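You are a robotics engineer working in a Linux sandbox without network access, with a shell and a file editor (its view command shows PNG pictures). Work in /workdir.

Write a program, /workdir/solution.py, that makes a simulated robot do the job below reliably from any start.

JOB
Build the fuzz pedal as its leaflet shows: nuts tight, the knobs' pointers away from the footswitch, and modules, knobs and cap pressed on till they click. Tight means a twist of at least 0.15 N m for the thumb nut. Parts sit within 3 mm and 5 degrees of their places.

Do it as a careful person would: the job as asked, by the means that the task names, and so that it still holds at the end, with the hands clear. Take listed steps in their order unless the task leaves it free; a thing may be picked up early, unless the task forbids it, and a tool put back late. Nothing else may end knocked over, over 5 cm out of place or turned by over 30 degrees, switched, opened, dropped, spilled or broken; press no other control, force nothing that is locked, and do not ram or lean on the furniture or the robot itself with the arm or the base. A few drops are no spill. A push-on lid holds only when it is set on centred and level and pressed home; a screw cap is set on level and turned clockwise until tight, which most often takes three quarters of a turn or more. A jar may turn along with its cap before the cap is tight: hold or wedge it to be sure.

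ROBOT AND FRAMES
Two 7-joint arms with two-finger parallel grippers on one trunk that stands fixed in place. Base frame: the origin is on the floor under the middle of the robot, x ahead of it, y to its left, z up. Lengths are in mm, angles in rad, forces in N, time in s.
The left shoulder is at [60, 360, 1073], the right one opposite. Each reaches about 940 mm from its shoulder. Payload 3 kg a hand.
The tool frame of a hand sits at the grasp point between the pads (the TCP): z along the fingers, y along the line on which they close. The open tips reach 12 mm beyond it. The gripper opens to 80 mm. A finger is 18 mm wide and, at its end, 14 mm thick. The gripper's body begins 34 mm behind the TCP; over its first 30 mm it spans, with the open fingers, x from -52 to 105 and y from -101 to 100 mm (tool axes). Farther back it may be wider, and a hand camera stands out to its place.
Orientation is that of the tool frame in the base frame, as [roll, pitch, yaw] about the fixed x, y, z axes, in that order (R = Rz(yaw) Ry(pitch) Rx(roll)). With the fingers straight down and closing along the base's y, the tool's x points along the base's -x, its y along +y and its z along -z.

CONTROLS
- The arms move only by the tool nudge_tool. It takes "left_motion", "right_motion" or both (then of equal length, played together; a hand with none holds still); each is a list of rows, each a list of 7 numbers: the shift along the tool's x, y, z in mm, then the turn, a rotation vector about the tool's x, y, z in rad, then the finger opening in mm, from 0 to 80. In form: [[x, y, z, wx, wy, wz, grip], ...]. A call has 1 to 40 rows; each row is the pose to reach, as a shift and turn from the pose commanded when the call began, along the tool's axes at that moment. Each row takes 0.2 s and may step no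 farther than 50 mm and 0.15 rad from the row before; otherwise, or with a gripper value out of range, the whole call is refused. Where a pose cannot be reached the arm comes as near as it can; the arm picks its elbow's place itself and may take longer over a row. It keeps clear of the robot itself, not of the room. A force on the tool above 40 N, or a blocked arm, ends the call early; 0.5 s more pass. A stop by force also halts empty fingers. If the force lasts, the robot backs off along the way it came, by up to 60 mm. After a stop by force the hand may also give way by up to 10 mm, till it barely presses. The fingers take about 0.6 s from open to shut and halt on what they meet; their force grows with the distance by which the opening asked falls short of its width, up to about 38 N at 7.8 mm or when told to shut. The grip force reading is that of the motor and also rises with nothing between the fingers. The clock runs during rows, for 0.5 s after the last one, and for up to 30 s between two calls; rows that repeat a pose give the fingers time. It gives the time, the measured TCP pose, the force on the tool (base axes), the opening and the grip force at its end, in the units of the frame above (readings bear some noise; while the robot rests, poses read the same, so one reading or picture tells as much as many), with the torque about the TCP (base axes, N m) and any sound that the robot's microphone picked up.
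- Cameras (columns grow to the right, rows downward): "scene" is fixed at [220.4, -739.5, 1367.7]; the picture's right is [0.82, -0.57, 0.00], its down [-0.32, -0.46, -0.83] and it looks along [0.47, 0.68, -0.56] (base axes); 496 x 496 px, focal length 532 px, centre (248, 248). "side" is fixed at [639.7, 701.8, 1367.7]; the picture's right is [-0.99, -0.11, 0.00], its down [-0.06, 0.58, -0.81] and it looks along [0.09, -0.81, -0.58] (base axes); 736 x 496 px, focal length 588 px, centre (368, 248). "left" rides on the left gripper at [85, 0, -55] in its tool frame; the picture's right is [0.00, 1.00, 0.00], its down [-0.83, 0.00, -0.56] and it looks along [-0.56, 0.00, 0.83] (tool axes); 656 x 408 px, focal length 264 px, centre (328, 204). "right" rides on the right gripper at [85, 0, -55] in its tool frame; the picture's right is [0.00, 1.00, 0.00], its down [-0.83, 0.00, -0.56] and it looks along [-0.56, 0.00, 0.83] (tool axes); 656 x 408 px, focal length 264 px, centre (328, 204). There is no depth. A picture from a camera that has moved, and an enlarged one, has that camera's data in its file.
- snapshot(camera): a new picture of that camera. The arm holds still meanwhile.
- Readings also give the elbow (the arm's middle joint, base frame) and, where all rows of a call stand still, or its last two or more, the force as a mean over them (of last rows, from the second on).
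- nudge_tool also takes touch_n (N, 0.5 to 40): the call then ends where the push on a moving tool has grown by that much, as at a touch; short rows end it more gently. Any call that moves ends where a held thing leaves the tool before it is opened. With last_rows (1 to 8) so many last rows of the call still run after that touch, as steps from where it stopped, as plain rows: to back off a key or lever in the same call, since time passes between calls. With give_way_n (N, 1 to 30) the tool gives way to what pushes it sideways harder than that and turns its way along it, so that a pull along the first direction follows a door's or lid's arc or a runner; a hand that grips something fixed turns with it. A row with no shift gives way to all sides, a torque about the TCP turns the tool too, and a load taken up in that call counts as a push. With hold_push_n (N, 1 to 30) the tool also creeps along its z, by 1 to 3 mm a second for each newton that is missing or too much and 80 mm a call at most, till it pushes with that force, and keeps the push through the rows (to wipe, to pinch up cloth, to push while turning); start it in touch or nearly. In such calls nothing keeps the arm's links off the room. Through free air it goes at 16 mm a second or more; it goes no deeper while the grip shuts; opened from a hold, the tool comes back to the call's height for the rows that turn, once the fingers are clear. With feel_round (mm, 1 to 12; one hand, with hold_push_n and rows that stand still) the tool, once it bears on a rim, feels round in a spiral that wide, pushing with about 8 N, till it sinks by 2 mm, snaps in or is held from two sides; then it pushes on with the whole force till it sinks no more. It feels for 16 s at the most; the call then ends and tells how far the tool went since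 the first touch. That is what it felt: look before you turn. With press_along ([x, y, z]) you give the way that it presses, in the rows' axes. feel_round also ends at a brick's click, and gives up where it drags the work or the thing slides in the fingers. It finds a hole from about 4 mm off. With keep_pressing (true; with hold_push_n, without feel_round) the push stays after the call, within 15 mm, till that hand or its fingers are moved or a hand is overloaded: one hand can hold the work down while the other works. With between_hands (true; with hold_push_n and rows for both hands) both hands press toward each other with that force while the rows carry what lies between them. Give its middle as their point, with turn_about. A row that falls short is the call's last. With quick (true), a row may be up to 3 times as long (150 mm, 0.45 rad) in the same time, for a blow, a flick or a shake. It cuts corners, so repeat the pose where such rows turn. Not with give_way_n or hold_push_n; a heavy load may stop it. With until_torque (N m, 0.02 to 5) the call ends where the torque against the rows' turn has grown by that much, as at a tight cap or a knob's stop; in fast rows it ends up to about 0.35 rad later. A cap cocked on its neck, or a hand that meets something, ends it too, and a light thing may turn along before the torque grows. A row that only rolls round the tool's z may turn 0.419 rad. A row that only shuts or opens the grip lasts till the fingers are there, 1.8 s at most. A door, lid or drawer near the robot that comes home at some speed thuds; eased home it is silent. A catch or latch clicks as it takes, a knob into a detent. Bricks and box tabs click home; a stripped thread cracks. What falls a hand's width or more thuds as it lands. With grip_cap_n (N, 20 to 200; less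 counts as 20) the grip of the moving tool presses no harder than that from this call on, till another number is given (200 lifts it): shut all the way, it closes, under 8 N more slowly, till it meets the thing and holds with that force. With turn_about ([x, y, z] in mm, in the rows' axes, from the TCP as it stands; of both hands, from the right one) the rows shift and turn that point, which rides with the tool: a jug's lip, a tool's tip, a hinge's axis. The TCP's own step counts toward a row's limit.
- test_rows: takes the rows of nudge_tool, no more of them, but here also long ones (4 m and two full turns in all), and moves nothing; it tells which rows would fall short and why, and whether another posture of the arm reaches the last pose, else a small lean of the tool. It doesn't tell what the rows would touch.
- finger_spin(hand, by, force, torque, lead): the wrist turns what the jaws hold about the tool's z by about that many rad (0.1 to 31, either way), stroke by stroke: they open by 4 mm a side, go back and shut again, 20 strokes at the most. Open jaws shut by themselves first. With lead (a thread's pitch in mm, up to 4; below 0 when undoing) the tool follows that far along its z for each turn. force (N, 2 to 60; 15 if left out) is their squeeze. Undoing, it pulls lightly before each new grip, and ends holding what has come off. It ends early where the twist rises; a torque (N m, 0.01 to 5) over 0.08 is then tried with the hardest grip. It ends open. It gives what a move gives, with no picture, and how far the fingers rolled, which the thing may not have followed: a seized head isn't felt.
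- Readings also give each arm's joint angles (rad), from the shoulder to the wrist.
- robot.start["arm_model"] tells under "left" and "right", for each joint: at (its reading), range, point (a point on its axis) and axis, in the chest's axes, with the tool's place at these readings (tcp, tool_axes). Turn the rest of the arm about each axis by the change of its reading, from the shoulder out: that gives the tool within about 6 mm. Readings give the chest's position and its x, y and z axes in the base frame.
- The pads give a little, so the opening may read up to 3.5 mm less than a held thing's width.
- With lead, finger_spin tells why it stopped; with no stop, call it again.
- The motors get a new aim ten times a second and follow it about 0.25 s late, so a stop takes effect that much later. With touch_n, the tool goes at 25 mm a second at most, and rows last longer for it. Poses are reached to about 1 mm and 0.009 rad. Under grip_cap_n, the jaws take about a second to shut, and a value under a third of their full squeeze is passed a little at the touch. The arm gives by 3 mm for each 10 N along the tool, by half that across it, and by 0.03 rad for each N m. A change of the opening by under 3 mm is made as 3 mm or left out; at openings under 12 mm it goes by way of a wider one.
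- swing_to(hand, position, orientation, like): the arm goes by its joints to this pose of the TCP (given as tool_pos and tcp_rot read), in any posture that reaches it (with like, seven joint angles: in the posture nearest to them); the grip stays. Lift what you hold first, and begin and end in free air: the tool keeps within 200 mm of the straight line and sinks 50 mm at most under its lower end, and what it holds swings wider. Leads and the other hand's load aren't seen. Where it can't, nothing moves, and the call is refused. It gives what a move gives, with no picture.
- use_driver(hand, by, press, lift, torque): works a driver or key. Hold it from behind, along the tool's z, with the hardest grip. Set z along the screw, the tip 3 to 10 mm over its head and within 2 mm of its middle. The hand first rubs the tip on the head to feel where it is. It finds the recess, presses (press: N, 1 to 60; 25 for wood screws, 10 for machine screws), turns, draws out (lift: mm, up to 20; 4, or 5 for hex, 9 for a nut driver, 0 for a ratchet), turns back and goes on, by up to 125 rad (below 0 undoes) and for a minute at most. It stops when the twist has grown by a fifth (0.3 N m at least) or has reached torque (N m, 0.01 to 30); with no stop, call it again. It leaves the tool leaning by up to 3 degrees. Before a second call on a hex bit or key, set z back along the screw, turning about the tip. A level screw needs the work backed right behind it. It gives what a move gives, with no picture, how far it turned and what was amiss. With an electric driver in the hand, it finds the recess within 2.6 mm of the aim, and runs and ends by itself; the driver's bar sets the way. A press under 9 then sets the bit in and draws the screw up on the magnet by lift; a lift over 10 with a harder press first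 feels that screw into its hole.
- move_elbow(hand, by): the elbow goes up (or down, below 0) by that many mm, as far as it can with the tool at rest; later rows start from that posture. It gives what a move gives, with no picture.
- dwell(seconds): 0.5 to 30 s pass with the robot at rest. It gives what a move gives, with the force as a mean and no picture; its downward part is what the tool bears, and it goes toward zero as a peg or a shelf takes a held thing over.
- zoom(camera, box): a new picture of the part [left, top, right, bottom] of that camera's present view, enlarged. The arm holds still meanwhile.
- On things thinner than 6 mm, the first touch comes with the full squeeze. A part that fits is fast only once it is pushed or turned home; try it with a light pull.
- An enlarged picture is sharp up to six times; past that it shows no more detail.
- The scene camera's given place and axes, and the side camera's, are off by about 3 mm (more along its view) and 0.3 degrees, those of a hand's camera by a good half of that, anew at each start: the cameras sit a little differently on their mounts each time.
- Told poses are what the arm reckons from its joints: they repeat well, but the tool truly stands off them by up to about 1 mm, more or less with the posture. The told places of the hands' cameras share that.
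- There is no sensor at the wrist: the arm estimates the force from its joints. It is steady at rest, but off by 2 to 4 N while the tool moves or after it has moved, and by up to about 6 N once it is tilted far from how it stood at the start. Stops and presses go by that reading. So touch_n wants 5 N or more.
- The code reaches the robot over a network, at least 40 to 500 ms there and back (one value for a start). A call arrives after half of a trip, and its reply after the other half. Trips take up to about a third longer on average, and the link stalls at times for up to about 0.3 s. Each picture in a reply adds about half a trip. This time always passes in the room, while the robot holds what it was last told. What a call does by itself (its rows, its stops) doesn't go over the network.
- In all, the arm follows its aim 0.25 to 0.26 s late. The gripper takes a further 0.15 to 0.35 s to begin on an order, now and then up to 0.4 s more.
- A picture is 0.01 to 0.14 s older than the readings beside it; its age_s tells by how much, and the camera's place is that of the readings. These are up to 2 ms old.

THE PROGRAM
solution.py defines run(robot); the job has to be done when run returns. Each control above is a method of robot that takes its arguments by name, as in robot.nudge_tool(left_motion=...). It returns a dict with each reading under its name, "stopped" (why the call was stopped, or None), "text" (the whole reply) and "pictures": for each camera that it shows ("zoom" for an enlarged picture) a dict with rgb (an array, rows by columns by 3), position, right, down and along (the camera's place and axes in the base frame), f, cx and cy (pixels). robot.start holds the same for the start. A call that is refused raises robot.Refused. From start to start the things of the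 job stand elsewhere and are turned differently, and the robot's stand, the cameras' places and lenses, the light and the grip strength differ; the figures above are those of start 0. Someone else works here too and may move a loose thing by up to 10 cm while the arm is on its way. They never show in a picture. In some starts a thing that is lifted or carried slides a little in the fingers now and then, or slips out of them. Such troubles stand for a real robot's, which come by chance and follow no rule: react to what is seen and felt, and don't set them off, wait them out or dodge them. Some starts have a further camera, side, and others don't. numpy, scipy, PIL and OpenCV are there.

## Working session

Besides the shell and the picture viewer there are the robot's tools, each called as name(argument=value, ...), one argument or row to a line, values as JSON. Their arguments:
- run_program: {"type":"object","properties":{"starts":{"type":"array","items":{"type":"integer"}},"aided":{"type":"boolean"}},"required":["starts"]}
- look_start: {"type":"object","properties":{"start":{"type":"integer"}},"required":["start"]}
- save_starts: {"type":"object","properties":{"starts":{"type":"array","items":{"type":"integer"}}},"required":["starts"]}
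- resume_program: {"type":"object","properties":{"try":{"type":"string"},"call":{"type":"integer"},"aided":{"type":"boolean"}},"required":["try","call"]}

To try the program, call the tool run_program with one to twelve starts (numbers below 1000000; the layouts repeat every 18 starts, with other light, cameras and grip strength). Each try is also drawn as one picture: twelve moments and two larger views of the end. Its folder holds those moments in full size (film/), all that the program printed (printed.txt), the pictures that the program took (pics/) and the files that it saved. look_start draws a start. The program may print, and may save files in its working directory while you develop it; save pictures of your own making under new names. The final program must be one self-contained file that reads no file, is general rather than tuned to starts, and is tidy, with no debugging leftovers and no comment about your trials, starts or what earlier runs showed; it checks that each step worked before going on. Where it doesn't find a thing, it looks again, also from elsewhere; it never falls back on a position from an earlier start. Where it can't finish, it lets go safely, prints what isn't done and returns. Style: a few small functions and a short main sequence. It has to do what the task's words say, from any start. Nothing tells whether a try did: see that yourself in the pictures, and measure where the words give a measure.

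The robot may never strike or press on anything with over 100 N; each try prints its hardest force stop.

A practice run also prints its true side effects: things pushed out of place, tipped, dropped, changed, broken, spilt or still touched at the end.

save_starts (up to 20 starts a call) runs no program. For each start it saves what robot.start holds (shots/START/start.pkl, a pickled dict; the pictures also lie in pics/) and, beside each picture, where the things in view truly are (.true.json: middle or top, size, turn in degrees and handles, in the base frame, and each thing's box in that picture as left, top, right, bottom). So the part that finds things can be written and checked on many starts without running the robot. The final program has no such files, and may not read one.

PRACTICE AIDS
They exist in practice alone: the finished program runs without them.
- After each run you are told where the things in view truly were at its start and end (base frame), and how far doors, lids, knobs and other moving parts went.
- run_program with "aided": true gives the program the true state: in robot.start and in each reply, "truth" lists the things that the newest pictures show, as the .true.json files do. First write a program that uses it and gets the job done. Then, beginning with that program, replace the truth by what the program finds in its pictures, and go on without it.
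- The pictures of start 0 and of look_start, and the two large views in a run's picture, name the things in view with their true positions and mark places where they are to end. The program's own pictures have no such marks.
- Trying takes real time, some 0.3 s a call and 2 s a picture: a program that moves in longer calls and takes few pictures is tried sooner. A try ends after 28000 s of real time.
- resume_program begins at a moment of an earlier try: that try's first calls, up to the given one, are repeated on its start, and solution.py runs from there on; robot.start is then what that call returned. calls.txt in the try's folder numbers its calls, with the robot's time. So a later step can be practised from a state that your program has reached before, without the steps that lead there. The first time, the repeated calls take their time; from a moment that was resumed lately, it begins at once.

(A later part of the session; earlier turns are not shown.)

run_program(
  starts=[2,0,8,9,7,11],
  aided=true,
)

```text
start 2: the program ran to its end; ended at 1131 s after 590 calls; force stops 1, the hardest at 40 N; side effects: none; picture: runs/032_start2/film.png
truly, at the start (base frame, mm): nine volt battery middle [641.0, 305.0, 757.0], turned 154.0 degrees; circuit board middle [788.0, 346.0, 770.0], turned 110.0 degrees; pedal lid middle [823.0, -259.0, 767.0], turned -90.0 degrees; red clipping module middle [635.0, 156.0, 754.0], turned -32.0 degrees; yellow clipping module middle [751.0, 203.0, 754.0], turned 68.0 degrees; thumb nut middle [684.0, -250.0, 754.0], turned 94.0 degrees; thumb nut middle [620.0, -59.0, 754.0], turned 123.0 degrees; pedal knob middle [610.0, -124.0, 756.0], turned -173.0 degrees; pedal knob middle [719.0, -140.0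, 756.0], turned 162.0 degrees; pedal knob middle [734.0, -379.0, 756.0], turned -146.0 degrees; footswitch cap middle [612.0, -351.0, 754.0], turned -56.0 degrees; pedal board middle [753.0, -14.0, 748.0], turned -90.0 degrees; pedal case middle [808.0, -14.0, 776.0], turned -90.0 degrees
truly, at the end (base frame, mm): circuit board middle [691.0, 3.0, 782.0], turned -92.0 degrees; pedal lid middle [691.0, 2.0, 798.0], turned -92.0 degrees; red clipping module middle [706.0, 23.0, 771.0], turned 88.0 degrees; yellow clipping module middle [705.0, -19.0, 771.0], turned -92.0 degrees; thumb nut middle [690.0, -58.0, 797.0], turned 81.0 degrees; thumb nut middle [694.0, 63.0, 797.0], turned 81.0 degrees; pedal knob middle [729.0, 1.0, 801.0], turned -93.0 degrees; pedal knob middle [728.0, -41.0, 801.0], turned -91.0 degrees; pedal knob middle [731.0, 43.0, 801.0], turned -92.0 degrees; footswitch cap middle [653.0, 4.0, 801.0], turned -30.0 degrees
496 TROUBLE the right hand did not get where it was to go attempt>slide_pedal>go>required
515 TROUBLE the lid is not seen where it should be attempt>slide_pedal>take>approach>look>see_pedal>refind>required
533 TROUBLE the lid is not seen where it should be attempt>slide_pedal>take>approach>look>see_pedal>refind>required
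551 TROUBLE the lid is not seen where it should be attempt>slide_pedal>take>approach>look>see_pedal>refind>required
569 TROUBLE the lid is not seen where it should be attempt>slide_pedal>take>approach>look>see_pedal>refind>required
587 TROUBLE the lid is not seen where it should be run>attempt
Stopped: the lid is not seen where it should be. Not done: putting the pedal back
real 1569s

start 0: the program ran to its end; ended at 1187 s after 520 calls; force stops 0; side effects: none; picture: runs/032_start0/film.png
truly, at the start (base frame, mm): nine volt battery middle [709.0, 253.0, 757.0], turned 131.0 degrees; circuit board middle [882.0, 210.0, 774.0], turned 150.0 degrees; pedal lid middle [879.0, -303.0, 765.0], turned 85.0 degrees; red clipping module middle [639.0, 119.0, 754.0], turned -80.0 degrees; yellow clipping module middle [719.0, -164.0, 754.0], turned 115.0 degrees; thumb nut middle [609.0, -64.0, 754.0], turned -122.0 degrees; thumb nut middle [705.0, -345.0, 754.0], turned -27.0 degrees; pedal knob middle [633.0, -171.0, 756.0], turned -54.0 degrees; pedal knob middle [773.0, -227.0, 756.0], turned 81.0 degrees; pedal knob middle [737.0, -481.0, 756.0], turned -42.0 degrees; footswitch cap middle [621.0, -1.0, 754.0], turned 114.0 degrees; pedal board middle [753.0, -114.0, 748.0], turned -90.0 degrees; pedal case middle [808.0, -114.0, 776.0], turned -90.0 degrees
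truly, at the end (base frame, mm): nine volt battery middle [778.0, -77.0, 763.0], turned -91.0 degrees; circuit board middle [810.0, -115.0, 782.0], turned -91.0 degrees; pedal lid middle [807.0, -115.0, 798.0], turned -90.0 degrees; red clipping module middle [824.0, -94.0, 771.0], turned 89.0 degrees; yellow clipping module middle [824.0, -136.0, 771.0], turned -90.0 degrees; thumb nut middle [809.0, -175.0, 797.0], turned -155.0 degrees; thumb nut middle [810.0, -54.0, 797.0], turned -23.0 degrees; pedal knob middle [848.0, -73.0, 801.0], turned -95.0 degrees; pedal knob middle [848.0, -157.0, 801.0], turned -90.0 degrees; pedal knob middle [848.0, -115.0, 801.0], turned -95.0 degrees; footswitch cap middle [771.0, -114.0, 801.0], turned 20.0 degrees
real 1663s

start 8: the program ran to its end; ended at 414 s after 252 calls; force stops 0; side effects: none; picture: runs/032_start8/film.png
truly, at the start (base frame, mm): nine volt battery middle [652.0, 439.0, 757.0], turned -86.0 degrees; circuit board middle [763.0, 397.0, 770.0], turned -39.0 degrees; pedal lid middle [803.0, -165.0, 767.0], turned -59.0 degrees; red clipping module middle [630.0, 33.0, 754.0], turned -73.0 degrees; yellow clipping module middle [696.0, 33.0, 754.0], turned -115.0 degrees; thumb nut middle [847.0, 231.0, 754.0], turned -39.0 degrees; thumb nut middle [609.0, 176.0, 754.0], turned -1.0 degrees; pedal knob middle [610.0, -149.0, 756.0], turned 158.0 degrees; pedal knob middle [641.0, -83.0, 756.0], turned 70.0 degrees; pedal knob middle [695.0, -296.0, 751.0], turned 38.0 degrees; footswitch cap middle [689.0, -30.0, 754.0], turned -22.0 degrees; pedal board middle [753.0, 86.0, 748.0], turned -90.0 degrees; pedal case middle [808.0, 86.0, 776.0], turned -90.0 degrees
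truly, at the end (base frame, mm): nine volt battery middle [660.0, 53.0, 763.0], turned -91.0 degrees; circuit board middle [690.0, 14.0, 782.0], turned -91.0 degrees; pedal lid middle [803.0, -165.0, 767.0], turned -59.0 degrees; red clipping module middle [705.0, 35.0, 771.0], turned 90.0 degrees; yellow clipping module middle [662.0, -94.0, 754.0], turned 95.0 degrees; thumb nut middle [847.0, 231.0, 754.0], turned -39.0 degrees; thumb nut middle [609.0, 176.0, 754.0], turned -1.0 degrees; pedal knob middle [610.0, -149.0, 756.0], turned 158.0 degrees; pedal knob middle [641.0, -83.0, 756.0], turned 70.0 degrees; pedal knob middle [696.0, -296.0, 751.0], turned 38.0 degrees; footswitch cap middle [603.0, -80.0, 754.0], turned -82.0 degrees
185 TROUBLE the right hand did not get where it was to go attempt>mount>fetch>put_down>travel>go>required
202 TROUBLE no way to take the yellow attempt>mount>fetch>take>approach>required
214 TROUBLE no way to take the yellow attempt>mount>fetch>take>approach>required
226 TROUBLE no way to take the yellow attempt>mount>fetch>take>approach>required
238 TROUBLE no way to take the yellow attempt>mount>fetch>take>approach>required
250 TROUBLE no way to take the yellow run>attempt
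Stopped: no way to take the yellow. Not done: yellow, lid, nut, nut, knob, knob, knob, cap
real 483s

start 9: the program ran to its end; ended at 1143 s after 540 calls; force stops 4, the hardest at 40 N; side effects: none; picture: runs/032_start9/film.png
truly, at the start (base frame, mm): nine volt battery middle [661.0, 270.0, 757.0], turned 98.0 degrees; circuit board middle [780.0, 296.0, 770.0], turned 13.0 degrees; pedal lid middle [823.0, -309.0, 767.0], turned -90.0 degrees; red clipping module middle [854.0, 97.0, 754.0], turned 66.0 degrees; yellow clipping module middle [635.0, -108.0, 754.0], turned -20.0 degrees; thumb nut middle [600.0, 272.0, 754.0], turned -46.0 degrees; thumb nut middle [759.0, -207.0, 754.0], turned -98.0 degrees; pedal knob middle [687.0, -193.0, 756.0], turned -53.0 degrees; pedal knob middle [620.0, -218.0, 756.0], turned -27.0 degrees; pedal knob middle [697.0, -453.0, 749.0], turned 180.0 degrees; footswitch cap middle [842.0, 42.0, 754.0], turned 5.0 degrees; pedal board middle [753.0, -64.0, 748.0], turned -90.0 degrees; pedal case middle [808.0, -64.0, 776.0], turned -90.0 degrees
truly, at the end (base frame, mm): nine volt battery middle [660.0, 26.0, 763.0], turned -91.0 degrees; circuit board middle [692.0, -12.0, 782.0], turned -92.0 degrees; pedal lid middle [690.0, -12.0, 798.0], turned -92.0 degrees; red clipping module middle [707.0, 8.0, 771.0], turned -92.0 degrees; yellow clipping module middle [706.0, -34.0, 771.0], turned -92.0 degrees; thumb nut middle [602.0, 273.0, 754.0], turned -75.0 degrees; thumb nut middle [694.0, 48.0, 797.0], turned -111.0 degrees; pedal knob middle [687.0, -193.0, 756.0], turned -53.0 degrees; pedal knob middle [620.0, -218.0, 756.0], turned -27.0 degrees; pedal knob middle [697.0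, -453.0, 749.0], turned 180.0 degrees; footswitch cap middle [842.0, 42.0, 754.0], turned 5.0 degrees
358 TROUBLE the left hand did not get where it was to go attempt>mount>insert>travel>go>required
392 TROUBLE the left hand did not get where it was to go attempt>mount>insert>travel>go>required
426 TROUBLE the left hand did not get where it was to go attempt>mount>insert>travel>go>required
461 TROUBLE the left hand did not get where it was to go attempt>mount>insert>travel>go>required
496 TROUBLE the left hand did not get where it was to go attempt>mount>insert>travel>go>required
530 TROUBLE the left hand did not get where it was to go run>attempt
Stopped: the left hand did not get where it was to go. Not done: nut, knob, knob, knob, cap
real 1290s

start 7: the program ran to its end; ended at 375 s after 199 calls; force stops 0; side effects: none; picture: runs/032_start7/film.png
truly, at the start (base frame, mm): nine volt battery middle [749.0, 367.0, 757.0], turned -31.0 degrees; circuit board middle [898.0, 339.0, 776.0], turned 3.0 degrees; pedal lid middle [640.0, 94.0, 759.0], turned -173.0 degrees; red clipping module middle [873.0, 230.0, 754.0], turned 71.0 degrees; yellow clipping module middle [678.0, -2.0, 754.0], turned 53.0 degrees; thumb nut middle [617.0, -111.0, 754.0], turned 166.0 degrees; thumb nut middle [600.0, 380.0, 754.0], turned -8.0 degrees; pedal knob middle [869.0, -29.0, 756.0], turned 91.0 degrees; pedal knob middle [718.0, -3.0, 756.0], turned 127.0 degrees; pedal knob middle [752.0, -245.0, 756.0], turned 179.0 degrees; footswitch cap middle [632.0, -34.0, 754.0], turned -31.0 degrees; pedal board middle [753.0, 86.0, 748.0], turned -90.0 degrees; pedal case middle [808.0, 86.0, 776.0], turned -90.0 degrees
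truly, at the end (base frame, mm): nine volt battery middle [659.0, 40.0, 763.0], turned -91.0 degrees; circuit board middle [899.0, 339.0, 776.0], turned 4.0 degrees; pedal lid middle [647.0, 205.0, 759.0], turned 180.0 degrees; red clipping module middle [873.0, 230.0, 754.0], turned 71.0 degrees; yellow clipping module middle [753.0, 279.0, 757.0], turned 0.0 degrees; thumb nut middle [617.0, -111.0, 754.0], turned 166.0 degrees; thumb nut middle [600.0, 380.0, 754.0], turned -8.0 degrees; pedal knob middle [869.0, -29.0, 756.0], turned 91.0 degrees; pedal knob middle [633.0, 116.0, 756.0], turned 119.0 degrees; pedal knob middle [752.0, -245.0, 756.0], turned 179.0 degrees; footswitch cap middle [604.0, 85.0, 754.0], turned 3.0 degrees
114 TROUBLE the case is not seen where it should be attempt>mount>check_seat>see_pedal>refind>required
131 TROUBLE the battery is not where it was attempt>mount>fetch>take>approach>look
149 TROUBLE the battery is not where it was attempt>mount>fetch>take>approach>look
167 TROUBLE the battery is not where it was attempt>mount>fetch>take>approach>look
184 TROUBLE the battery is not where it was attempt>mount>fetch>take>approach>look
197 TROUBLE no battery is in sight run>attempt
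Stopped: no battery is in sight. Not done: battery, board, red, yellow, lid, nut, nut, knob, knob, knob, cap
real 412s

start 11: the program ran to its end; ended at 663 s after 358 calls; force stops 0; side effects: none; picture: runs/032_start11/film.png
truly, at the start (base frame, mm): nine volt battery middle [818.0, 388.0, 757.0], turned 32.0 degrees; circuit board middle [825.0, 281.0, 778.0], turned -90.0 degrees; pedal lid middle [755.0, -180.0, 766.0], turned 7.0 degrees; red clipping module middle [637.0, 33.0, 754.0], turned -66.0 degrees; yellow clipping module middle [745.0, 267.0, 754.0], turned -160.0 degrees; thumb nut middle [614.0, 127.0, 754.0], turned -69.0 degrees; thumb nut middle [617.0, 327.0, 754.0], turned -45.0 degrees; pedal knob middle [650.0, -152.0, 756.0], turned 94.0 degrees; pedal knob middle [609.0, -24.0, 756.0], turned -147.0 degrees; pedal knob middle [693.0, -306.0, 756.0], turned -37.0 degrees; footswitch cap middle [659.0, -81.0, 754.0], turned 95.0 degrees; pedal board middle [753.0, 36.0, 748.0], turned -90.0 degrees; pedal case middle [808.0, 36.0, 776.0], turned -90.0 degrees
truly, at the end (base frame, mm): nine volt battery middle [831.0, 389.0, 757.0], turned 30.0 degrees; circuit board middle [824.0, 281.0, 778.0], turned -90.0 degrees; pedal lid middle [753.0, -181.0, 765.0], turned 7.0 degrees; red clipping module middle [603.0, -155.0, 757.0], turned 0.0 degrees; yellow clipping module middle [745.0, 267.0, 754.0], turned -159.0 degrees; thumb nut middle [614.0, 127.0, 754.0], turned -69.0 degrees; thumb nut middle [617.0, 327.0, 754.0], turned -45.0 degrees; pedal knob middle [650.0, -152.0, 756.0], turned 94.0 degrees; pedal knob middle [609.0, -24.0, 756.0], turned -147.0 degrees; pedal knob middle [693.0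, -306.0, 756.0], turned -37.0 degrees; footswitch cap middle [659.0, -81.0, 754.0], turned 95.0 degrees
102 TROUBLE the battery does not go into its place attempt>mount>insert
133 TROUBLE the fingers missed the battery attempt>mount>fetch>take>required
156 TROUBLE the left hand did not get where it was to go attempt>mount>fetch>take>go>required
190 TROUBLE the left hand did not get where it was to go attempt>mount>insert>go>required
269 TROUBLE the battery does not go into its place attempt>mount>insert
347 TROUBLE the battery does not go into its place run>attempt
Stopped: the battery does not go into its place. Not done: battery, board, red, yellow, lid, nut, nut, knob, knob, knob, cap
real 817s
```

```bash
cd /workdir; cat > lg.sh <<'EOF'
#!/bin/bash
# lg.sh run from to [width]
awk -v a=$2 -v b=$3 '{n=substr($1,2)+0} n>=a && n<=b' runs/$1/log.txt | cut -c1-${4:-210} | sed -E "s/ +/ /g; s/\[ /[/g; s/ \]/]/g; s/\{'touch_n': ([0-9]+)\}/t\1/; s/stopped in row ([0-9]+) \((left|right) hand\):/r\1/"
EOF
chmod +x lg.sh; grep -h "CHECKPOINT" runs/032_start0/log.txt | tr '\n' ' '; echo; for s in 0 2 9 8; do echo start $s; grep -E "touch_n': (15|20|25|30|36)" runs/032_start$s/log.txt | sed -E "s/.* F (\[[^]]*\]).*touch_n': ([0-9]+).*(TOUCH|force)(.*)/\2\4/; s/ \| //; s/heard: //" | cut -c1-30 | tr '\n' ';'; echo; done;  ./lg.sh 032_start0 404 440
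```

```text
[79 178s] CHECKPOINT mountbattery real 200s [110 239s] CHECKPOINT mountboard real 273s [150 324s] CHECKPOINT mountred real 369s [191 408s] CHECKPOINT mountyellow real 473s [292 613s] CHECKPOINT mountlid real 747s [316 661s] CHECKPOINT mountnut real 803s [370 822s] CHECKPOINT mountnut real 1139s [410 948s] CHECKPOINT mountknob real 1337s [434 998s] CHECKPOINT mountknob real 1411s [458 1052s] CHECKPOINT mountknob real 1488s [482 1102s] CHECKPOINT mountcap real 1550s [505 1152s] CHECKPOINT slide_pedal real 1612s 
start 0
[76 173s]     r 23 [630.77  -0;15;20;15;20;25;30;15;15;20;25;15;20;25;15;20;15;[514 1173s]     r 23 [ 809.13 ;
start 2
[58 110s]     r 17 [631.35   0;15;20;15;20;25 on the tool passed its limi;30;15;20;25;15;15;20;15;20;25;30;15;15;
start 9
[59 138s]     r 19 [631.04 -12;15;20;25;30 on the tool passed its limi;15;15;20 on the tool passed its limi;25 on the tool passed its limi;30 on the tool passed its limi;15;20;25;30;
start 8
[76 147s]     l 20 [631.61  11;15;20;
[404 930s] screw 4.20 0.4 q -2.92>-2.90 [690.37 -62.18 809.37] F [1. 0.9 -0.6] T -0.19 33.6 
[405 938s] screw 4.18 0.4 q -2.90>-2.92 [689.87 -62.38 808.57] F [0.8 0.5 1.2] T -0.19 32.4 
[406 941s] screw 4.19 0.4 q -2.92>-1.18 [689.47 -63.68 807.27] F [0. 2.5 0.] T -0.28 22.5 r8 the torque grew by the amount asked
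[407 943s] screw 0.70 0.05 q -1.18>-1.15 [689.47 -64.08 807.07] F [-1.3 1.4 2.5] T -0.35 22.5 r5 the torque grew by the amount asked
[408 943s] refind nut m 0.80/5 [689.92 -62.41 790.98] yaw 92.5 lean 0.7 d [-0.08 1.65 1.56] [1. 0.3 -0.1] | T [-0.2 -1.4 0.5] yaw -65 tilt 0
[409 945s] r 2 [689.88 -63.64 807.13] e [0. 0. 0.] [2. 0. 2.] F [-1.1 1.6 0.6] g 27.5 27.6 
[410 948s] r 8 [689.68 -63.24 851.93] e [-0.2 0.4 -0.2] [0. -0. 0.] F [-0.2 0.1 -0.4] g 27.5 27.6 
[410 948s] CHECKPOINT mountknob real 1337s
[410 948s] TAKE knob [632.57 -171.46 756.17]
[411 950s] r 5 [633.48 -171.64 828.83] e [0.95 -0.19 -0.29] [2. -2. 5.] F [-0.7 1.9 0.7] g 24.8 24.6 
[412 950s] locate knob r 2.00 m 0.88 [633.1 -172.86 748.52] yaw 36.8 lean 0.2 d [0.53 -1.37 0.64] [0. -0. -0.] | T [0.1 -1.8 0.8] yaw 36 tilt 0
[413 952s] r 3 [633.9 -172.85 808.89] e [0.8 -0.04 -0.88] [0. -2. 3.] F [-0.6 1.2 -1.6] g 24.8 24.6 
[414 955s] r 6 [633.9 -172.75 784.99] e [0.8 0.06 0.22] [0. -2. 3.] F [-0.4 -0.4 -0.4] g 24.8 24.6 t10 
[415 955s] fit knob m 0.89 [633.06 -172.54 747.82] yaw 37.0 lean 0.4 d [-0.04 0.35 -0.69] [-0.2 -0. 0.2] | T [0.1 -1.5 0.1] yaw 36 tilt 0
[416 957s] r 5 [633.44 -172.06 775.87] e [0.37 0.37 -0.2] [-2. 1. -0.] F [0.4 1. 1.] g 24.8 24.6 t8 
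[417 960s] r 6 [632.84 -172.16 764.37] e [-0.23 0.27 0.3] [-2. 1. -0.] F [-0.7 1. 0.5] g 24.8 24.6 t8 
[418 961s] r 2 [632.84 -172.26 764.37] e [0. -0.1 0.] [0. -0. -0.] F [-0.7 1. 0.6] g 0.0 17.7 
[418 961s] TOOK right w 18.8 cost 0.13 tilt 0.01 final
[419 961s] refind knob m 0.95/5 [632.5 -173.23 747.98] yaw 37.2 lean 0.5 d [0.03 -0.9 0.22] [0. -0.2 0.2] | T [-0.5 -2.1 0.3] yaw 36 tilt 0
[420 964s] r 7 [632.48 -172.57 833.01] e [0. -0.4 -0.17] [0. 0. -0.] F [-0.6 0.5 0.2] g 0.0 17.7 
[421 967s] r 8 [729.38 40.33 833.41] e [-0.83 0.08 0.23] [5. 0. 4.] F [0.8 0.7 -0.9] g 0.0 17.7 
[422 967s] refind knob m 0.97/5 [729.04 39.16 817.77] yaw -1.0 lean 0.1 d [0.04 0.07 -0.05] [-0.1 -0. -0.1] | T [-1. -1.8 0.1] yaw -3 tilt 1
[423 967s] refind lid m 0.73/5 [688.44 -2.05 788.03] yaw -1.1 lean 0.1 d [-0.38 -0.37 0.45] [0. -0.1 -0.] | T [-0.6 -1. 0.8] yaw -1 tilt 0
[424 970s] r 3 [729.54 39.37 834.16] e [-0.23 -0.41 1.03] [2. 0. 2.] F [0.9 0.6 -0.9] g 0.0 17.7 
[425 972s] r 4 [729.74 39.67 826.76] e [-0.03 -0.11 -0.37] [2. 0. 2.] F [0.3 3.3 0.4] g 0.0 17.7 t8 
[426 972s] refind knob m 1.00/5 [728.96 39.05 810.47] yaw -1.4 lean 0.1 d [-0.02 -0.03 0.02] [0. 0.1 -0.3] | T [-1. -2. 0.8] yaw -3 tilt 1
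[427 972s] refind board m 0.84/5 [688.41 -1.87 760.97] yaw -1.7 lean 0.1 d [-0.06 0.2 -0.06] [-0. 0. -0.6] | T [-1.1 -0.9 1.] yaw -1 tilt 0
[428 976s] r 4 [729.91 39.98 823.24] e [-0.21 0.35 0.18] [-3. -4. -3.] F [-0.8 0.1 0.6] g 0.0 17.7 t8 
[429 982s] r 27 [730.21 39.68 809.64] e [0.09 0.05 3.58] [-3. -4. -3.] F [-1.4 -1.2 5.6] g 0.0 17.7 t6 
[429 982s] INSERTED knob [0.15 -0. 0.58] yaw -0.2 lean 0.3
[430 985s] r 40 [730.51 39.88 809.54] e [0.3 0.2 39.9] [5. -5. -0.] F [-1.6 0.1 2.9] g 0.0 17.7 t15 r10 TOUCH
[431 989s] r 40 [730.81 40.28 809.54] e [0.3 0.4 40.] [3. 4. 0.] F [0. -0.6 2.9] g 0.0 17.4 t20 r14 TOUCH
[432 993s] r 40 [730.61 40.28 807.84] e [-0.2 0. 38.3] [-1. -3. 2.] F [0.6 0.3 4.4] g 0.0 17.7 t25 heard: snap | r17 TOUCH
[433 996s] r 2 [730.61 40.38 807.74] e [0. 0.1 -0.1] [0. -0. -2.] F [-0.5 -0.4 0.] g 22.7 22.5 
[434 998s] r 8 [730.21 39.68 852.04] e [-0.4 -0.7 -0.7] [-7. 4. -0.] F [-0.9 0.5 -2.3] g 22.7 22.5 
[434 998s] CHECKPOINT mountknob real 1411s
[434 998s] TAKE knob [734.05 -482.2 754.25]
[435 1002s] r 14 [735.11 -482.82 829.94] e [0.96 -0.55 0.39] [-6. 10. -3.] F [-0.8 1.4 -0.1] g 24.8 25.5 
[436 1002s] locate knob r 1.96 m 0.84 [736.28 -483.52 747.72] yaw 49.5 lean 0.3 d [2.23 -1.26 1.76] [0. -0. -0.] | T [-0.7 -1.5 0.] yaw 49 tilt 0
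[437 1005s] r 3 [736.97 -484.12 809.53] e [0.69 -0.7 0.56] [-4. 5. 5.] F [-0.2 0.4 0.3] g 24.8 25.5 
[438 1007s] r 6 [736.77 -483.32 784.63] e [0.49 0.1 0.66] [-4. 5. 4.] F [0.3 0.5 0.8] g 24.8 25.5 t10 
[439 1007s] fit knob m 0.85 [735.9 -484.03 748.22] yaw 49.0 lean 1.9 d [-0.28 -0.3 0.5] [-1.4 0.6 -0.6] | T [-1. -1.8 0.5] yaw 49 tilt 0
[440 1010s] r 5 [736.14 -483.81 776.75] e [0.04 -0.28 0.29] [2. -2. -1.] F [-1.6 0.6 0.5] g 24.8 25.5 t8 
```

```bash
cd /workdir; ./lg.sh 032_start0 441 520 | grep -E "knob|lid|board|snap|t(15|20|25|30)" | cut -c1-170; echo; ./lg.sh 032_start2 380 500 | grep -E "refind knob|refind board|snap" | cut -c1-170
```

```text
[443 1014s] refind knob m 0.94/5 [735.52 -484.2 748.45] yaw 49.0 lean 1.3 d [-0.34 -0.33 -0.58] [0.4 -0.2 0.] | T [-1.4 -2. 0.7] yaw 49 tilt 0
[446 1021s] refind knob m 0.97/5 [728.14 -2.77 816.63] yaw -2.0 lean 0.4 d [0.18 0.05 -0.14] [0.1 -0.3 -0.1] | T [-0.9 -1.8 0.9] yaw -2 tilt 1
[447 1021s] refind lid m 0.65/5 [688.73 -1.71 787.96] yaw -1.2 lean 0.1 d [0.34 0.12 -0.01] [0. -0. 0.5] | T [-0.3 -1.7 0.7] yaw -1 tilt 0
[450 1026s] refind knob m 0.97/5 [729.65 -2.63 811.46] yaw -1.4 lean 0.7 d [-0.01 0. -0.] [0.1 -0.4 -0.] | T [-1.5 -1.6 0.8] yaw -1 tilt 1
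[451 1026s] refind board m 0.80/5 [689.36 -1.04 760.23] yaw -1.4 lean 0.1 d [0.58 0.69 -0.74] [0. 0. -0.2] | T [-0.2 -1.1 0.2] yaw -1 tilt 0
[453 1036s] INSERTED knob [-0.37 0.12 1.47] yaw -0.0 lean 0.2
[454 1039s] r 40 [729.8 -1.92 810.65] e [0.4 0. 39.9] [-0. 0. -0.] F [-2.9 -0.1 2.] g 0.0 17.7 t15 r10 TOUCH
[455 1042s] r 40 [730.3 -1.72 810.45] e [0.5 0.2 39.8] [-0. 0. -0.] F [-0.5 -0.2 2.6] g 0.0 17.7 t20 r14 TOUCH
[456 1047s] r 40 [731. -1.82 808.45] e [0.7 -0.1 38.] [5. -9. 2.] F [0. 0.9 6.3] g 0.0 17.7 t25 heard: snap | r17 TOUCH
[458 1052s] CHECKPOINT mountknob real 1488s
[458 1052s] TAKE knob [771.54 -228.31 756.54]
[460 1054s] locate knob r 1.96 m 0.87 [771.78 -228.45 748.45] yaw 170.4 lean 0.2 d [0.27 -0.15 0.21] [0. 0. -0.] | T [-1.2 -1.5 0.7] yaw 171 tilt 0
[463 1059s] fit knob m 0.77 [771.94 -228.35 748.14] yaw 172.1 lean 0.4 d [0.17 0.14 -0.32] [-0.3 0.1 1.7] | T [-1. -1.3 0.4] yaw 171 tilt 0
[467 1066s] refind knob m 0.88/5 [771.39 -228.01 748.62] yaw 171.5 lean 0.5 d [-0.62 0.48 0.17] [-0.2 -0.5 -0.7] | T [-1.6 -0.9 0.9] yaw 171 tilt 0
[471 1076s] refind knob m 1.00/5 [728.17 -44.22 816.07] yaw -2.2 lean 0.4 d [-0.05 0.01 -0.04] [-0.1 -0.2 -0.5] | T [1.1 -1.2 0.4] yaw -3 tilt 0
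[472 1076s] refind lid m 0.65/5 [689.21 -1.5 787.55] yaw -1.2 lean 0.1 d [-0.11 -0.5 0.32] [0.1 -0. 0.3] | T [0.2 -1.5 0.3] yaw -1 tilt 0
[475 1081s] refind knob m 1.00/5 [728.11 -44.4 811.] yaw -1.5 lean 0.1 d [0.03 0. 0.03] [-0.1 -0.2 -0.3] | T [1.1 -1.4 0.3] yaw -1 tilt 0
[476 1081s] refind board m 0.64/5 [691.59 -1.47 760.49] yaw -1.1 lean 0.1 d [2.32 -0.01 -0.05] [-0. 0. 0.1] | T [2. -1.5 0.5] yaw -1 tilt 0
[478 1091s] INSERTED knob [-0.53 0.36 1.19] yaw 0.1 lean 0.2
[479 1094s] r 40 [729.7 -43.3 809.59] e [0.2 0.2 39.8] [-0. -0. 0.] F [-1.9 -0.7 2.8] g 0.0 17.7 t15 r10 TOUCH
[480 1098s] r 40 [730. -43.5 808.49] e [0.3 -0.2 38.9] [-1. -2. 0.] F [-1.2 1. 2.6] g 0.0 17.7 t20 heard: snap | r13 TOUCH
[496 1125s] refind lid m 0.60/25 [688.61 -2.13 788.14] yaw -1.0 lean 0.1 d [-2.92 -0.61 0.64] [-0.1 0. 0.] | T [-0.4 -2.1 0.9] yaw -1 tilt 0
[500 1131s] refind board m 0.55/25 [688.95 -1.65 761.24] yaw -1.1 lean 0.1 d [0.3 0.47 0.11] [-0. 0. -0.1] | T [-0.6 -1.7 1.2] yaw 0 tilt 0
[503 1147s] r 40 [653.05 -0.6 809.09] e [0.5 0.2 38.2] [2. 6. -2.] F [0.2 0.5 1.] g 0.0 22.2 t15 heard: snap | r11 TOUCH
[505 1152s] CHECKPOINT slide_pedal real 1612s
[505 1152s] TAKE lid [688.9 -1.66 798.99]
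[507 1154s] refind lid m 0.68/5 [689.17 -1.68 788.01] yaw -1.0 lean 0.1 d [0.27 -0.01 -0.23] [-0.1 0. 0.1] | T [0.2 -1.7 0.8] yaw -1 tilt 0
[510 1159s] fit lid m 0.61 [689.2 -1.63 787.91] yaw -1.0 lean 0.1 d [0.04 0.05 -0.1] [0. 0. -0.] | T [0.2 -1.6 0.7] yaw -1 tilt 0
[514 1173s] r 23 [809.13 -116.32 806.4] e [-0.51 -0.21 -0.5] [-1. -3. -3.] F [-3.1 0.1 -0.8] g 0.0 39.9 t15 
[517 1178s] refind lid m 0.58/25 [807.39 -116.44 787.97] yaw -0.9 lean 0.1 d [-0.25 -0.32 0.74] [-0. 0. -0.3] | T [0.4 -1.4 0.7] yaw 0 tilt 0

[404 814s] refind knob m 0.88/5 [731.69 -378.54 748.1] yaw -56.4 lean 2.0 d [-0.68 0.51 0.86] [-0.1 -0.2 -0.1] | T [-2. 0.3 0.4] yaw -56 tilt 0
[407 820s] refind knob m 0.98/5 [728.57 42.61 816.68] yaw -1.3 lean 1.0 d [0.33 0.14 -0.3] [0.4 -0.9 0.4] | T [-1.5 -1.5 -0.] yaw -2 tilt 2
[411 823s] refind knob m 0.98/5 [730.52 42.93 810.1] yaw -2.7 lean 0.5 d [-0.06 -0.02 0.02] [0.2 -0.4 0.1] | T [-1.5 -1.1 -0.6] yaw -3 tilt 1
[412 823s] refind board m 0.78/5 [687.23 2.3 759.56] yaw -2.7 lean 0.0 d [-1.26 -0.22 -0.64] [-0. 0. -0.1] | T [-1.3 -0.8 -0.4] yaw -3 tilt 0
[415 834s] r 40 [730.22 43.05 807.39] e [0.1 0.6 39.] [1. -2. 0.] F [-2.2 -0.9 1.3] g 0.0 17.6 t15 heard: snap | r10 TOUCH
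[426 850s] refind knob m 0.97/5 [608.52 -125.63 747.49] yaw -81.9 lean 0.4 d [-0.66 -0.1 -0.07] [0. -0. -0.2] | T [-1.4 -0.6 -0.2] yaw -83 tilt 0
[429 855s] refind knob m 1.00/5 [727.74 0.17 815.83] yaw -3.2 lean 0.2 d [-0.08 0.22 -0.15] [-0.1 0. -0.1] | T [-0.3 -1.8 -0.9] yaw -4 tilt 1
[433 859s] refind knob m 0.99/5 [728.58 0.17 809.69] yaw -2.9 lean 0.6 d [0.1 -0.35 0.33] [0.7 0.1 -0.2] | T [-0.4 -1.9 -0.] yaw -4 tilt 1
[434 859s] refind board m 0.67/5 [688.03 2.89 759.42] yaw -2.9 lean 0.1 d [-0.7 0.35 -0.09] [-0. 0. -0.2] | T [-0.4 -1.2 -0.6] yaw -3 tilt 0
[438 873s] r 40 [728.31 1.09 807.92] e [-0.2 0. 39.] [2. -2. 0.] F [-2.5 -2.4 0.9] g 0.0 17.5 t20 heard: snap | r13 TOUCH
[449 888s] refind knob m 0.97/5 [717.26 -141.35 747.25] yaw -107.4 lean 0.3 d [-0.51 -0.73 0.4] [0.1 -0.1 -0.5] | T [-1.7 -1.3 -0.5] yaw -108 tilt 0
[452 894s] refind knob m 1.00/5 [725.91 -41.5 815.33] yaw -3.1 lean 0.3 d [0.03 0.01 0.03] [0.1 -0. -0.2] | T [-0.1 -0.5 -0.4] yaw -3 tilt 0
[456 899s] refind knob m 1.00/5 [726.54 -41.22 809.74] yaw -2.3 lean 0.3 d [0.01 -0. 0.01] [0. -0. -0.] | T [-0.5 -1.3 -1.] yaw -2 tilt 0
[457 899s] refind board m 0.66/5 [688.48 2.95 759.75] yaw -2.4 lean 0.2 d [0.06 0.43 0.12] [-0. -0. 0.1] | T [-0. -1.2 -0.2] yaw -3 tilt 0
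[463 922s] r 40 [727.29 -40.06 806.95] e [0.4 -0.3 38.3] [-0. 0. 0.] F [-3.2 0.1 2.9] g 0.0 17.5 t30 heard: snap | r18 TOUCH
[482 948s] refind board m 0.71/5 [686.62 3. 759.86] yaw -2.2 lean 0.2 d [-1.78 0.04 -0.08] [-0. -0. -0.] | T [-1.9 -1.1 -0.1] yaw -2 tilt 0
[485 958s] r 40 [649.84 4.81 808.54] e [0. -0.1 38.4] [0. 0. -0.] F [0.2 -1.3 0.5] g 0.0 22.6 t15 heard: snap | r10 TOUCH
```

View /workdir/runs/032_start0/film.png

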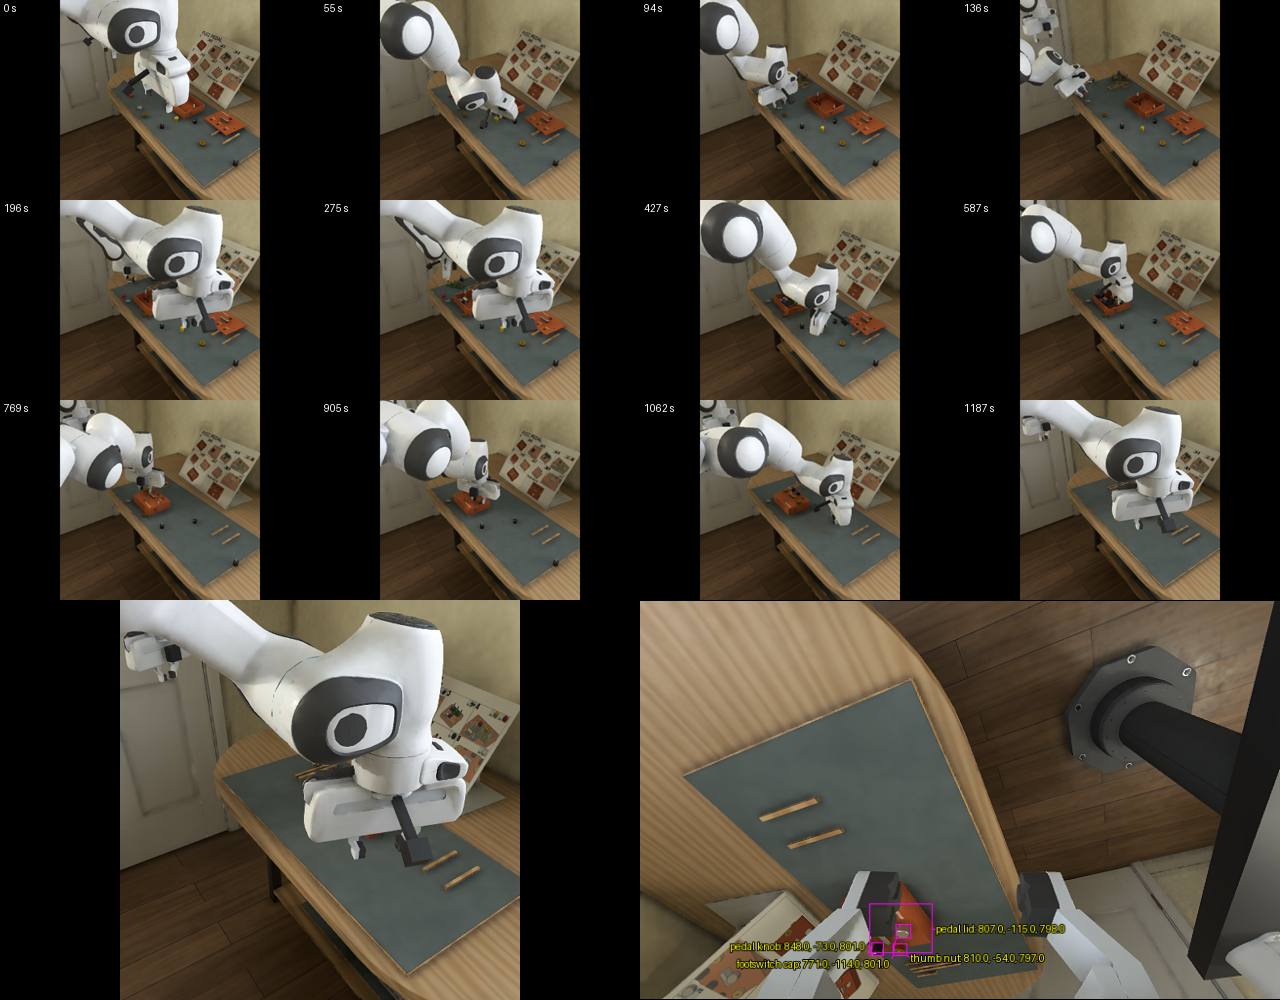

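```bash
cd /workdir; echo START2; ./lg.sh 032_start2 486 516 | grep -v "^\[51[01] .*yaw.*lean [0-9.]* *\(True\)\?$" | cut -c1-200; echo START8; ./lg.sh 032_start8 172 203 | cut -c1-260
```

```text
START2
[486 960s] r 2 [648.94 4.71 807.74] e [-0.9 -0.1 -0.8] [0. 0. -0.] F [0. -0.9 -0.6] g 27.6 27.6 
[487 962s] r 8 [648.24 4.41 852.34] e [-0.7 -0.3 -0.4] [0. 0. -0.] F [-1. -1.6 -1.4] g 27.6 27.6 
[487 962s] CHECKPOINT slide_pedal real 1444s
[487 962s] TAKE lid [686.64 2.9 797.61]
[488 964s] r 7 [687.14 2.91 870.24] e [-0.02 0.05 -0.39] [1. 3. 5.] F [-3.3 -0.6 -1.8] g 46.0 45.6 
[489 964s] refind lid m 0.74/5 [688.97 2.71 786.9] yaw -2.3 lean 0.1 d [2.33 -0.21 0.04] [-0. -0. -0.1] | T [-1. -0.3 -0.4] yaw -2 tilt 0
[490 966s] r 3 [689.24 2.62 850.65] e [-0.24 -0.03 -0.02] [1. 3. -1.] F [-2. -0.5 -0.8] g 46.0 45.6 
[491 968s] r 6 [689.24 2.82 825.55] e [-0.24 0.17 -0.12] [1. 3. -1.] F [-3.1 -0.6 0.4] g 46.0 45.6 t10 
[492 968s] fit lid m 0.71 [688.89 2.71 786.84] yaw -2.3 lean 0.2 d [-0.09 -0. -0.06] [0. -0. -0.] | T [-1.1 -0.3 -0.4] yaw -2 tilt 0
[493 970s] r 5 [689.3 2.3 818.12] e [-0.09 -0.34 0.51] [1. 4. -1.] F [-2.4 -1.8 0.3] g 46.0 45.6 t8 
[494 972s] r 7 [688.9 2.1 805.62] e [-0.49 -0.54 0.01] [1. 4. -1.] F [-2.7 -1.9 0.5] g 46.0 45.6 t8 
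[495 974s] r 2 [688.9 2.4 805.62] e [0. 0.3 0.] [0. 0. -0.] F [-2.2 -1. 0.5] g 0.0 39.7 
[495 974s] TOOK right w 40 cost 0.96 tilt 0.30 final
[496 975s] r 17 [690.9 1.8 805.62] e [-116.4 16.57 0.01] [5. 1. -36.] F [0.4 -2.3 0.5] g 0.0 39.7 t15 r2 TOUCH
[496 975s] TROUBLE the right hand did not get where it was to go attempt>slide_pedal>go>required
[497 977s] r 2 [690.7 1.7 805.52] e [-0.2 -0.1 -0.1] [0. 2. -2.] F [-1.6 -1.3 -0.2] g 47.7 47.8 
[498 979s] r 6 [689.4 2.1 830.72] e [-1.3 0.4 0.2] [0. 0. -0.] F [-2.5 -1.2 -0.9] g 47.7 47.8 
[499 980s] r 6 [688.9 2.7 949.82] e [-0.5 0.6 -0.18] [0. 0. -0.] F [-1.3 -0.5 -1.] g 47.7 47.8 
[500 983s] r 9 [639.2 -239.7 1059.92] e [-0.8 0.3 -0.08] [-1. 1. -6.] F [-2.6 -0.8 0.4] g 80.0 79.7 
[506 989s] l 21 [639.5 239.3 1060.03] e [-0.5 -0.7 0.03] [4. -2. 1.] F [0.6 -1.4 -1.7] g 80.0 80.0 
[511 989s] TAKE lid [691.74 18.45 797.59]
[512 996s] l 21 [539.85 430.46 1000.51] e [-0.15 0.46 0.51] [-3. -2. -1.] F [-0.1 -1. 0.4] g 80.0 80.0 
[513 1000s] r 20 [679.5 -40.17 914.06] e [-0.58 0.86 -0.28] [-3. 1. -2.] F [-2.4 -1. -1.6] g 46.0 45.7 
[514 1003s] r 8 [691.9 18.23 870.06] e [-0.35 -0.18 -0.56] [2. -1. 3.] F [-0.1 -0.2 -2.4] g 46.0 45.7 
[515 1003s] REFIND FAILED lid best 0.25 [691.76 18.47 786.84] yaw -2.3 lean 0.1 d [0. 0. 0.] [-0. -0. -0.] | T [0.7 16.4 -0.4] yaw -2 tilt 0
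[515 1003s] TROUBLE the lid is not seen where it should be attempt>slide_pedal>take>approach>look>see_pedal>refind>required
[516 1006s] r 5 [691.39 18.08 949.77] e [-0.1 0.3 -0.23] [-0. -0. 0.] F [-2.1 -1. -2.4] g 46.0 45.7 
START8
[172 306s] l 2 [704.71 35.03 781.06] e [-1.1 0. -1.2] [9. -1. 1.] F [2.2 -0.4 1.5] g 20.2 20.2 
[173 309s] l 8 [704.21 34.83 825.76] e [-0.5 -0.2 -0.3] [0. -0. -0.] F [1.4 -1.4 0.2] g 20.2 20.2 
[173 309s] CHECKPOINT mountyellow real 388s
[173 309s] TAKE yellow [694.92 -109.29 754.43]
[174 311s] l 5 [703.91 34.83 899.36] e [-0.3 0. -0.64] [0. -0. -0.] F [1.6 -1.3 0.9] g 20.2 20.2 
[175 314s] l 12 [538.91 429.53 1000.06] e [-1.09 -0.47 0.06] [-1. 1. 0.] F [2.1 -1.2 0.] g 20.2 20.2 
[176 317s] r 11 [694.79 -114.99 830.62] e [-0.57 -0.21 -1.14] [-6. 1. -1.] F [1.1 0.9 -1.] g 22.0 22.0 
[177 317s] locate yellow r 2.43 m 1.00 [695.54 -118.48 753.64] yaw 94.6 lean 89.9 d [-0.15 0.28 -0.78] [0. 0. 0.] | T [1.8 -0. -0.3] yaw -86 tilt 90
[178 319s] r 3 [695.19 -115.14 810.] e [-0.02 -0.64 -0.97] [-6. 2. -2.] F [0.3 2.1 0.8] g 22.0 22.0 
[179 321s] r 6 [695.29 -115.34 785.6] e [0.08 -0.84 -0.37] [-6. 2. -2.] F [-1.6 0.6 1.8] g 22.0 22.0 t10 
[180 321s] fit yellow m 0.99 [695.42 -118.21 753.36] yaw 94.4 lean 89.9 d [-0.09 0.27 -0.27] [0.1 0. -0.2] | T [1.7 0.3 -0.6] yaw -86 tilt 90
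[181 323s] r 4 [695.16 -114.15 777.09] e [0.06 0.1 -0.6] [2. -0. 1.] F [0.7 -0.5 3.7] g 22.0 22.0 t8 
[182 324s] r 6 [694.96 -114.35 765.69] e [-0.14 -0.1 -0.] [2. -1. 1.] F [0.6 1.8 1.4] g 22.0 22.0 t8 
[183 326s] r 2 [694.96 -114.35 765.69] e [0. 0. 0.] [-0. 1. 0.] F [0.6 1.5 1.5] g 0.0 15.1 
[183 326s] TOOK right w 16 cost 1.83 tilt 0.42 aside [664.97 -124.4 767.38] yaw 0.0 lean 180.0
[184 328s] r 5 [694.56 -114.15 798.99] e [-0.4 0.2 -0.36] [-0. 0. 0.] F [2. 1. -1.6] g 0.0 15.1 
[185 331s] r 20 [680.46 -126.35 799.39] e [6.34 3.66 0.1] [94. -399. 396.] F [1.6 2.2 1.2] g 0.0 0.0 r16 the held thing left the tool
[185 331s] TROUBLE the right hand did not get where it was to go attempt>mount>fetch>put_down>travel>go>required
[186 332s] r 2 [680.46 -126.35 799.29] e [0. 0. -0.1] [-0. 0. 0.] F [0.4 2.5 0.4] g 0.0 0.0 
[187 334s] r 2 [680.46 -126.35 799.39] e [0. 0. 0.1] [-0. 0. 0.] F [0.5 2.4 0.5] g 8.0 8.1 
[188 336s] r 6 [679.66 -126.35 824.79] e [-0.8 0. 0.4] [-0. 0. 0.] F [-0.1 0.2 -0.9] g 8.0 8.1 
[189 338s] r 7 [679.36 -126.45 950.29] e [-0.3 -0.1 0.29] [-0. 0. 0.] F [2.2 -0.3 2.3] g 8.0 8.1 
[190 342s] r 20 [654.96 -197.85 1018.79] e [0.2 -0.43 -0.07] [2. -3. -3.] F [0.3 3.1 -0.4] g 80.0 80.0 
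[191 346s] r 14 [639.96 -239.85 1060.39] e [-0.04 0.15 0.39] [1. 1. -2.] F [1.7 0.7 -0.3] g 80.0 80.0 
[197 353s] l 21 [639.01 239.53 1060.96] e [-0.99 -0.47 0.96] [4. -4. 0.] F [0.8 1. -0.5] g 80.0 79.7 
[202 353s] SURVEY mat [754.22 85.92 748.38] yaw 0.2 lean 0.0
[202 353s] case [688.34 15.74 776.46] yaw -0.8 lean 0.1 True
[202 353s] board [689.85 15.72 782.51] yaw -0.8 lean 0.1 True
[202 353s] battery [657.79 54.16 763.12] yaw -0.8 lean 0.1 True
[202 353s] red [704.62 36.52 771.77] yaw -176.0 lean 179.9 True
[202 353s] lid [804.08 -165.6 770.] yaw 31.2 lean 0.4 
[202 353s] nut [608.48 176.49 755.17] yaw 13.8 lean 0.1 
[202 353s] nut [847.25 231.06 754.82] yaw -3.1 lean 0.0 
[202 353s] yellow [664.59 -94.94 755.78] yaw 2.7 lean 89.6 
[202 353s] cap [605.49 -80.01 754.08] yaw -2.3 lean 0.1 
[202 353s] knob [643.29 -84.36 757.73] yaw 160.8 lean 0.2 
[202 353s] knob [612.61 -149.72 756.98] yaw -114.6 lean 0.2 
[202 353s] knob [699.49 -300.03 748.89] yaw 133.9 lean 0.2 
[202 353s] TAKE yellow [664.59 -94.94 755.78]
[202 353s] TROUBLE no way to take the yellow attempt>mount>fetch>take>approach>required
[203 361s] l 3 [639.39 239.7 1060.55] e [-0.61 -0.3 0.55] [0. -3. -0.] F [1. 0.9 0.3] g 80.0 79.7 
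```

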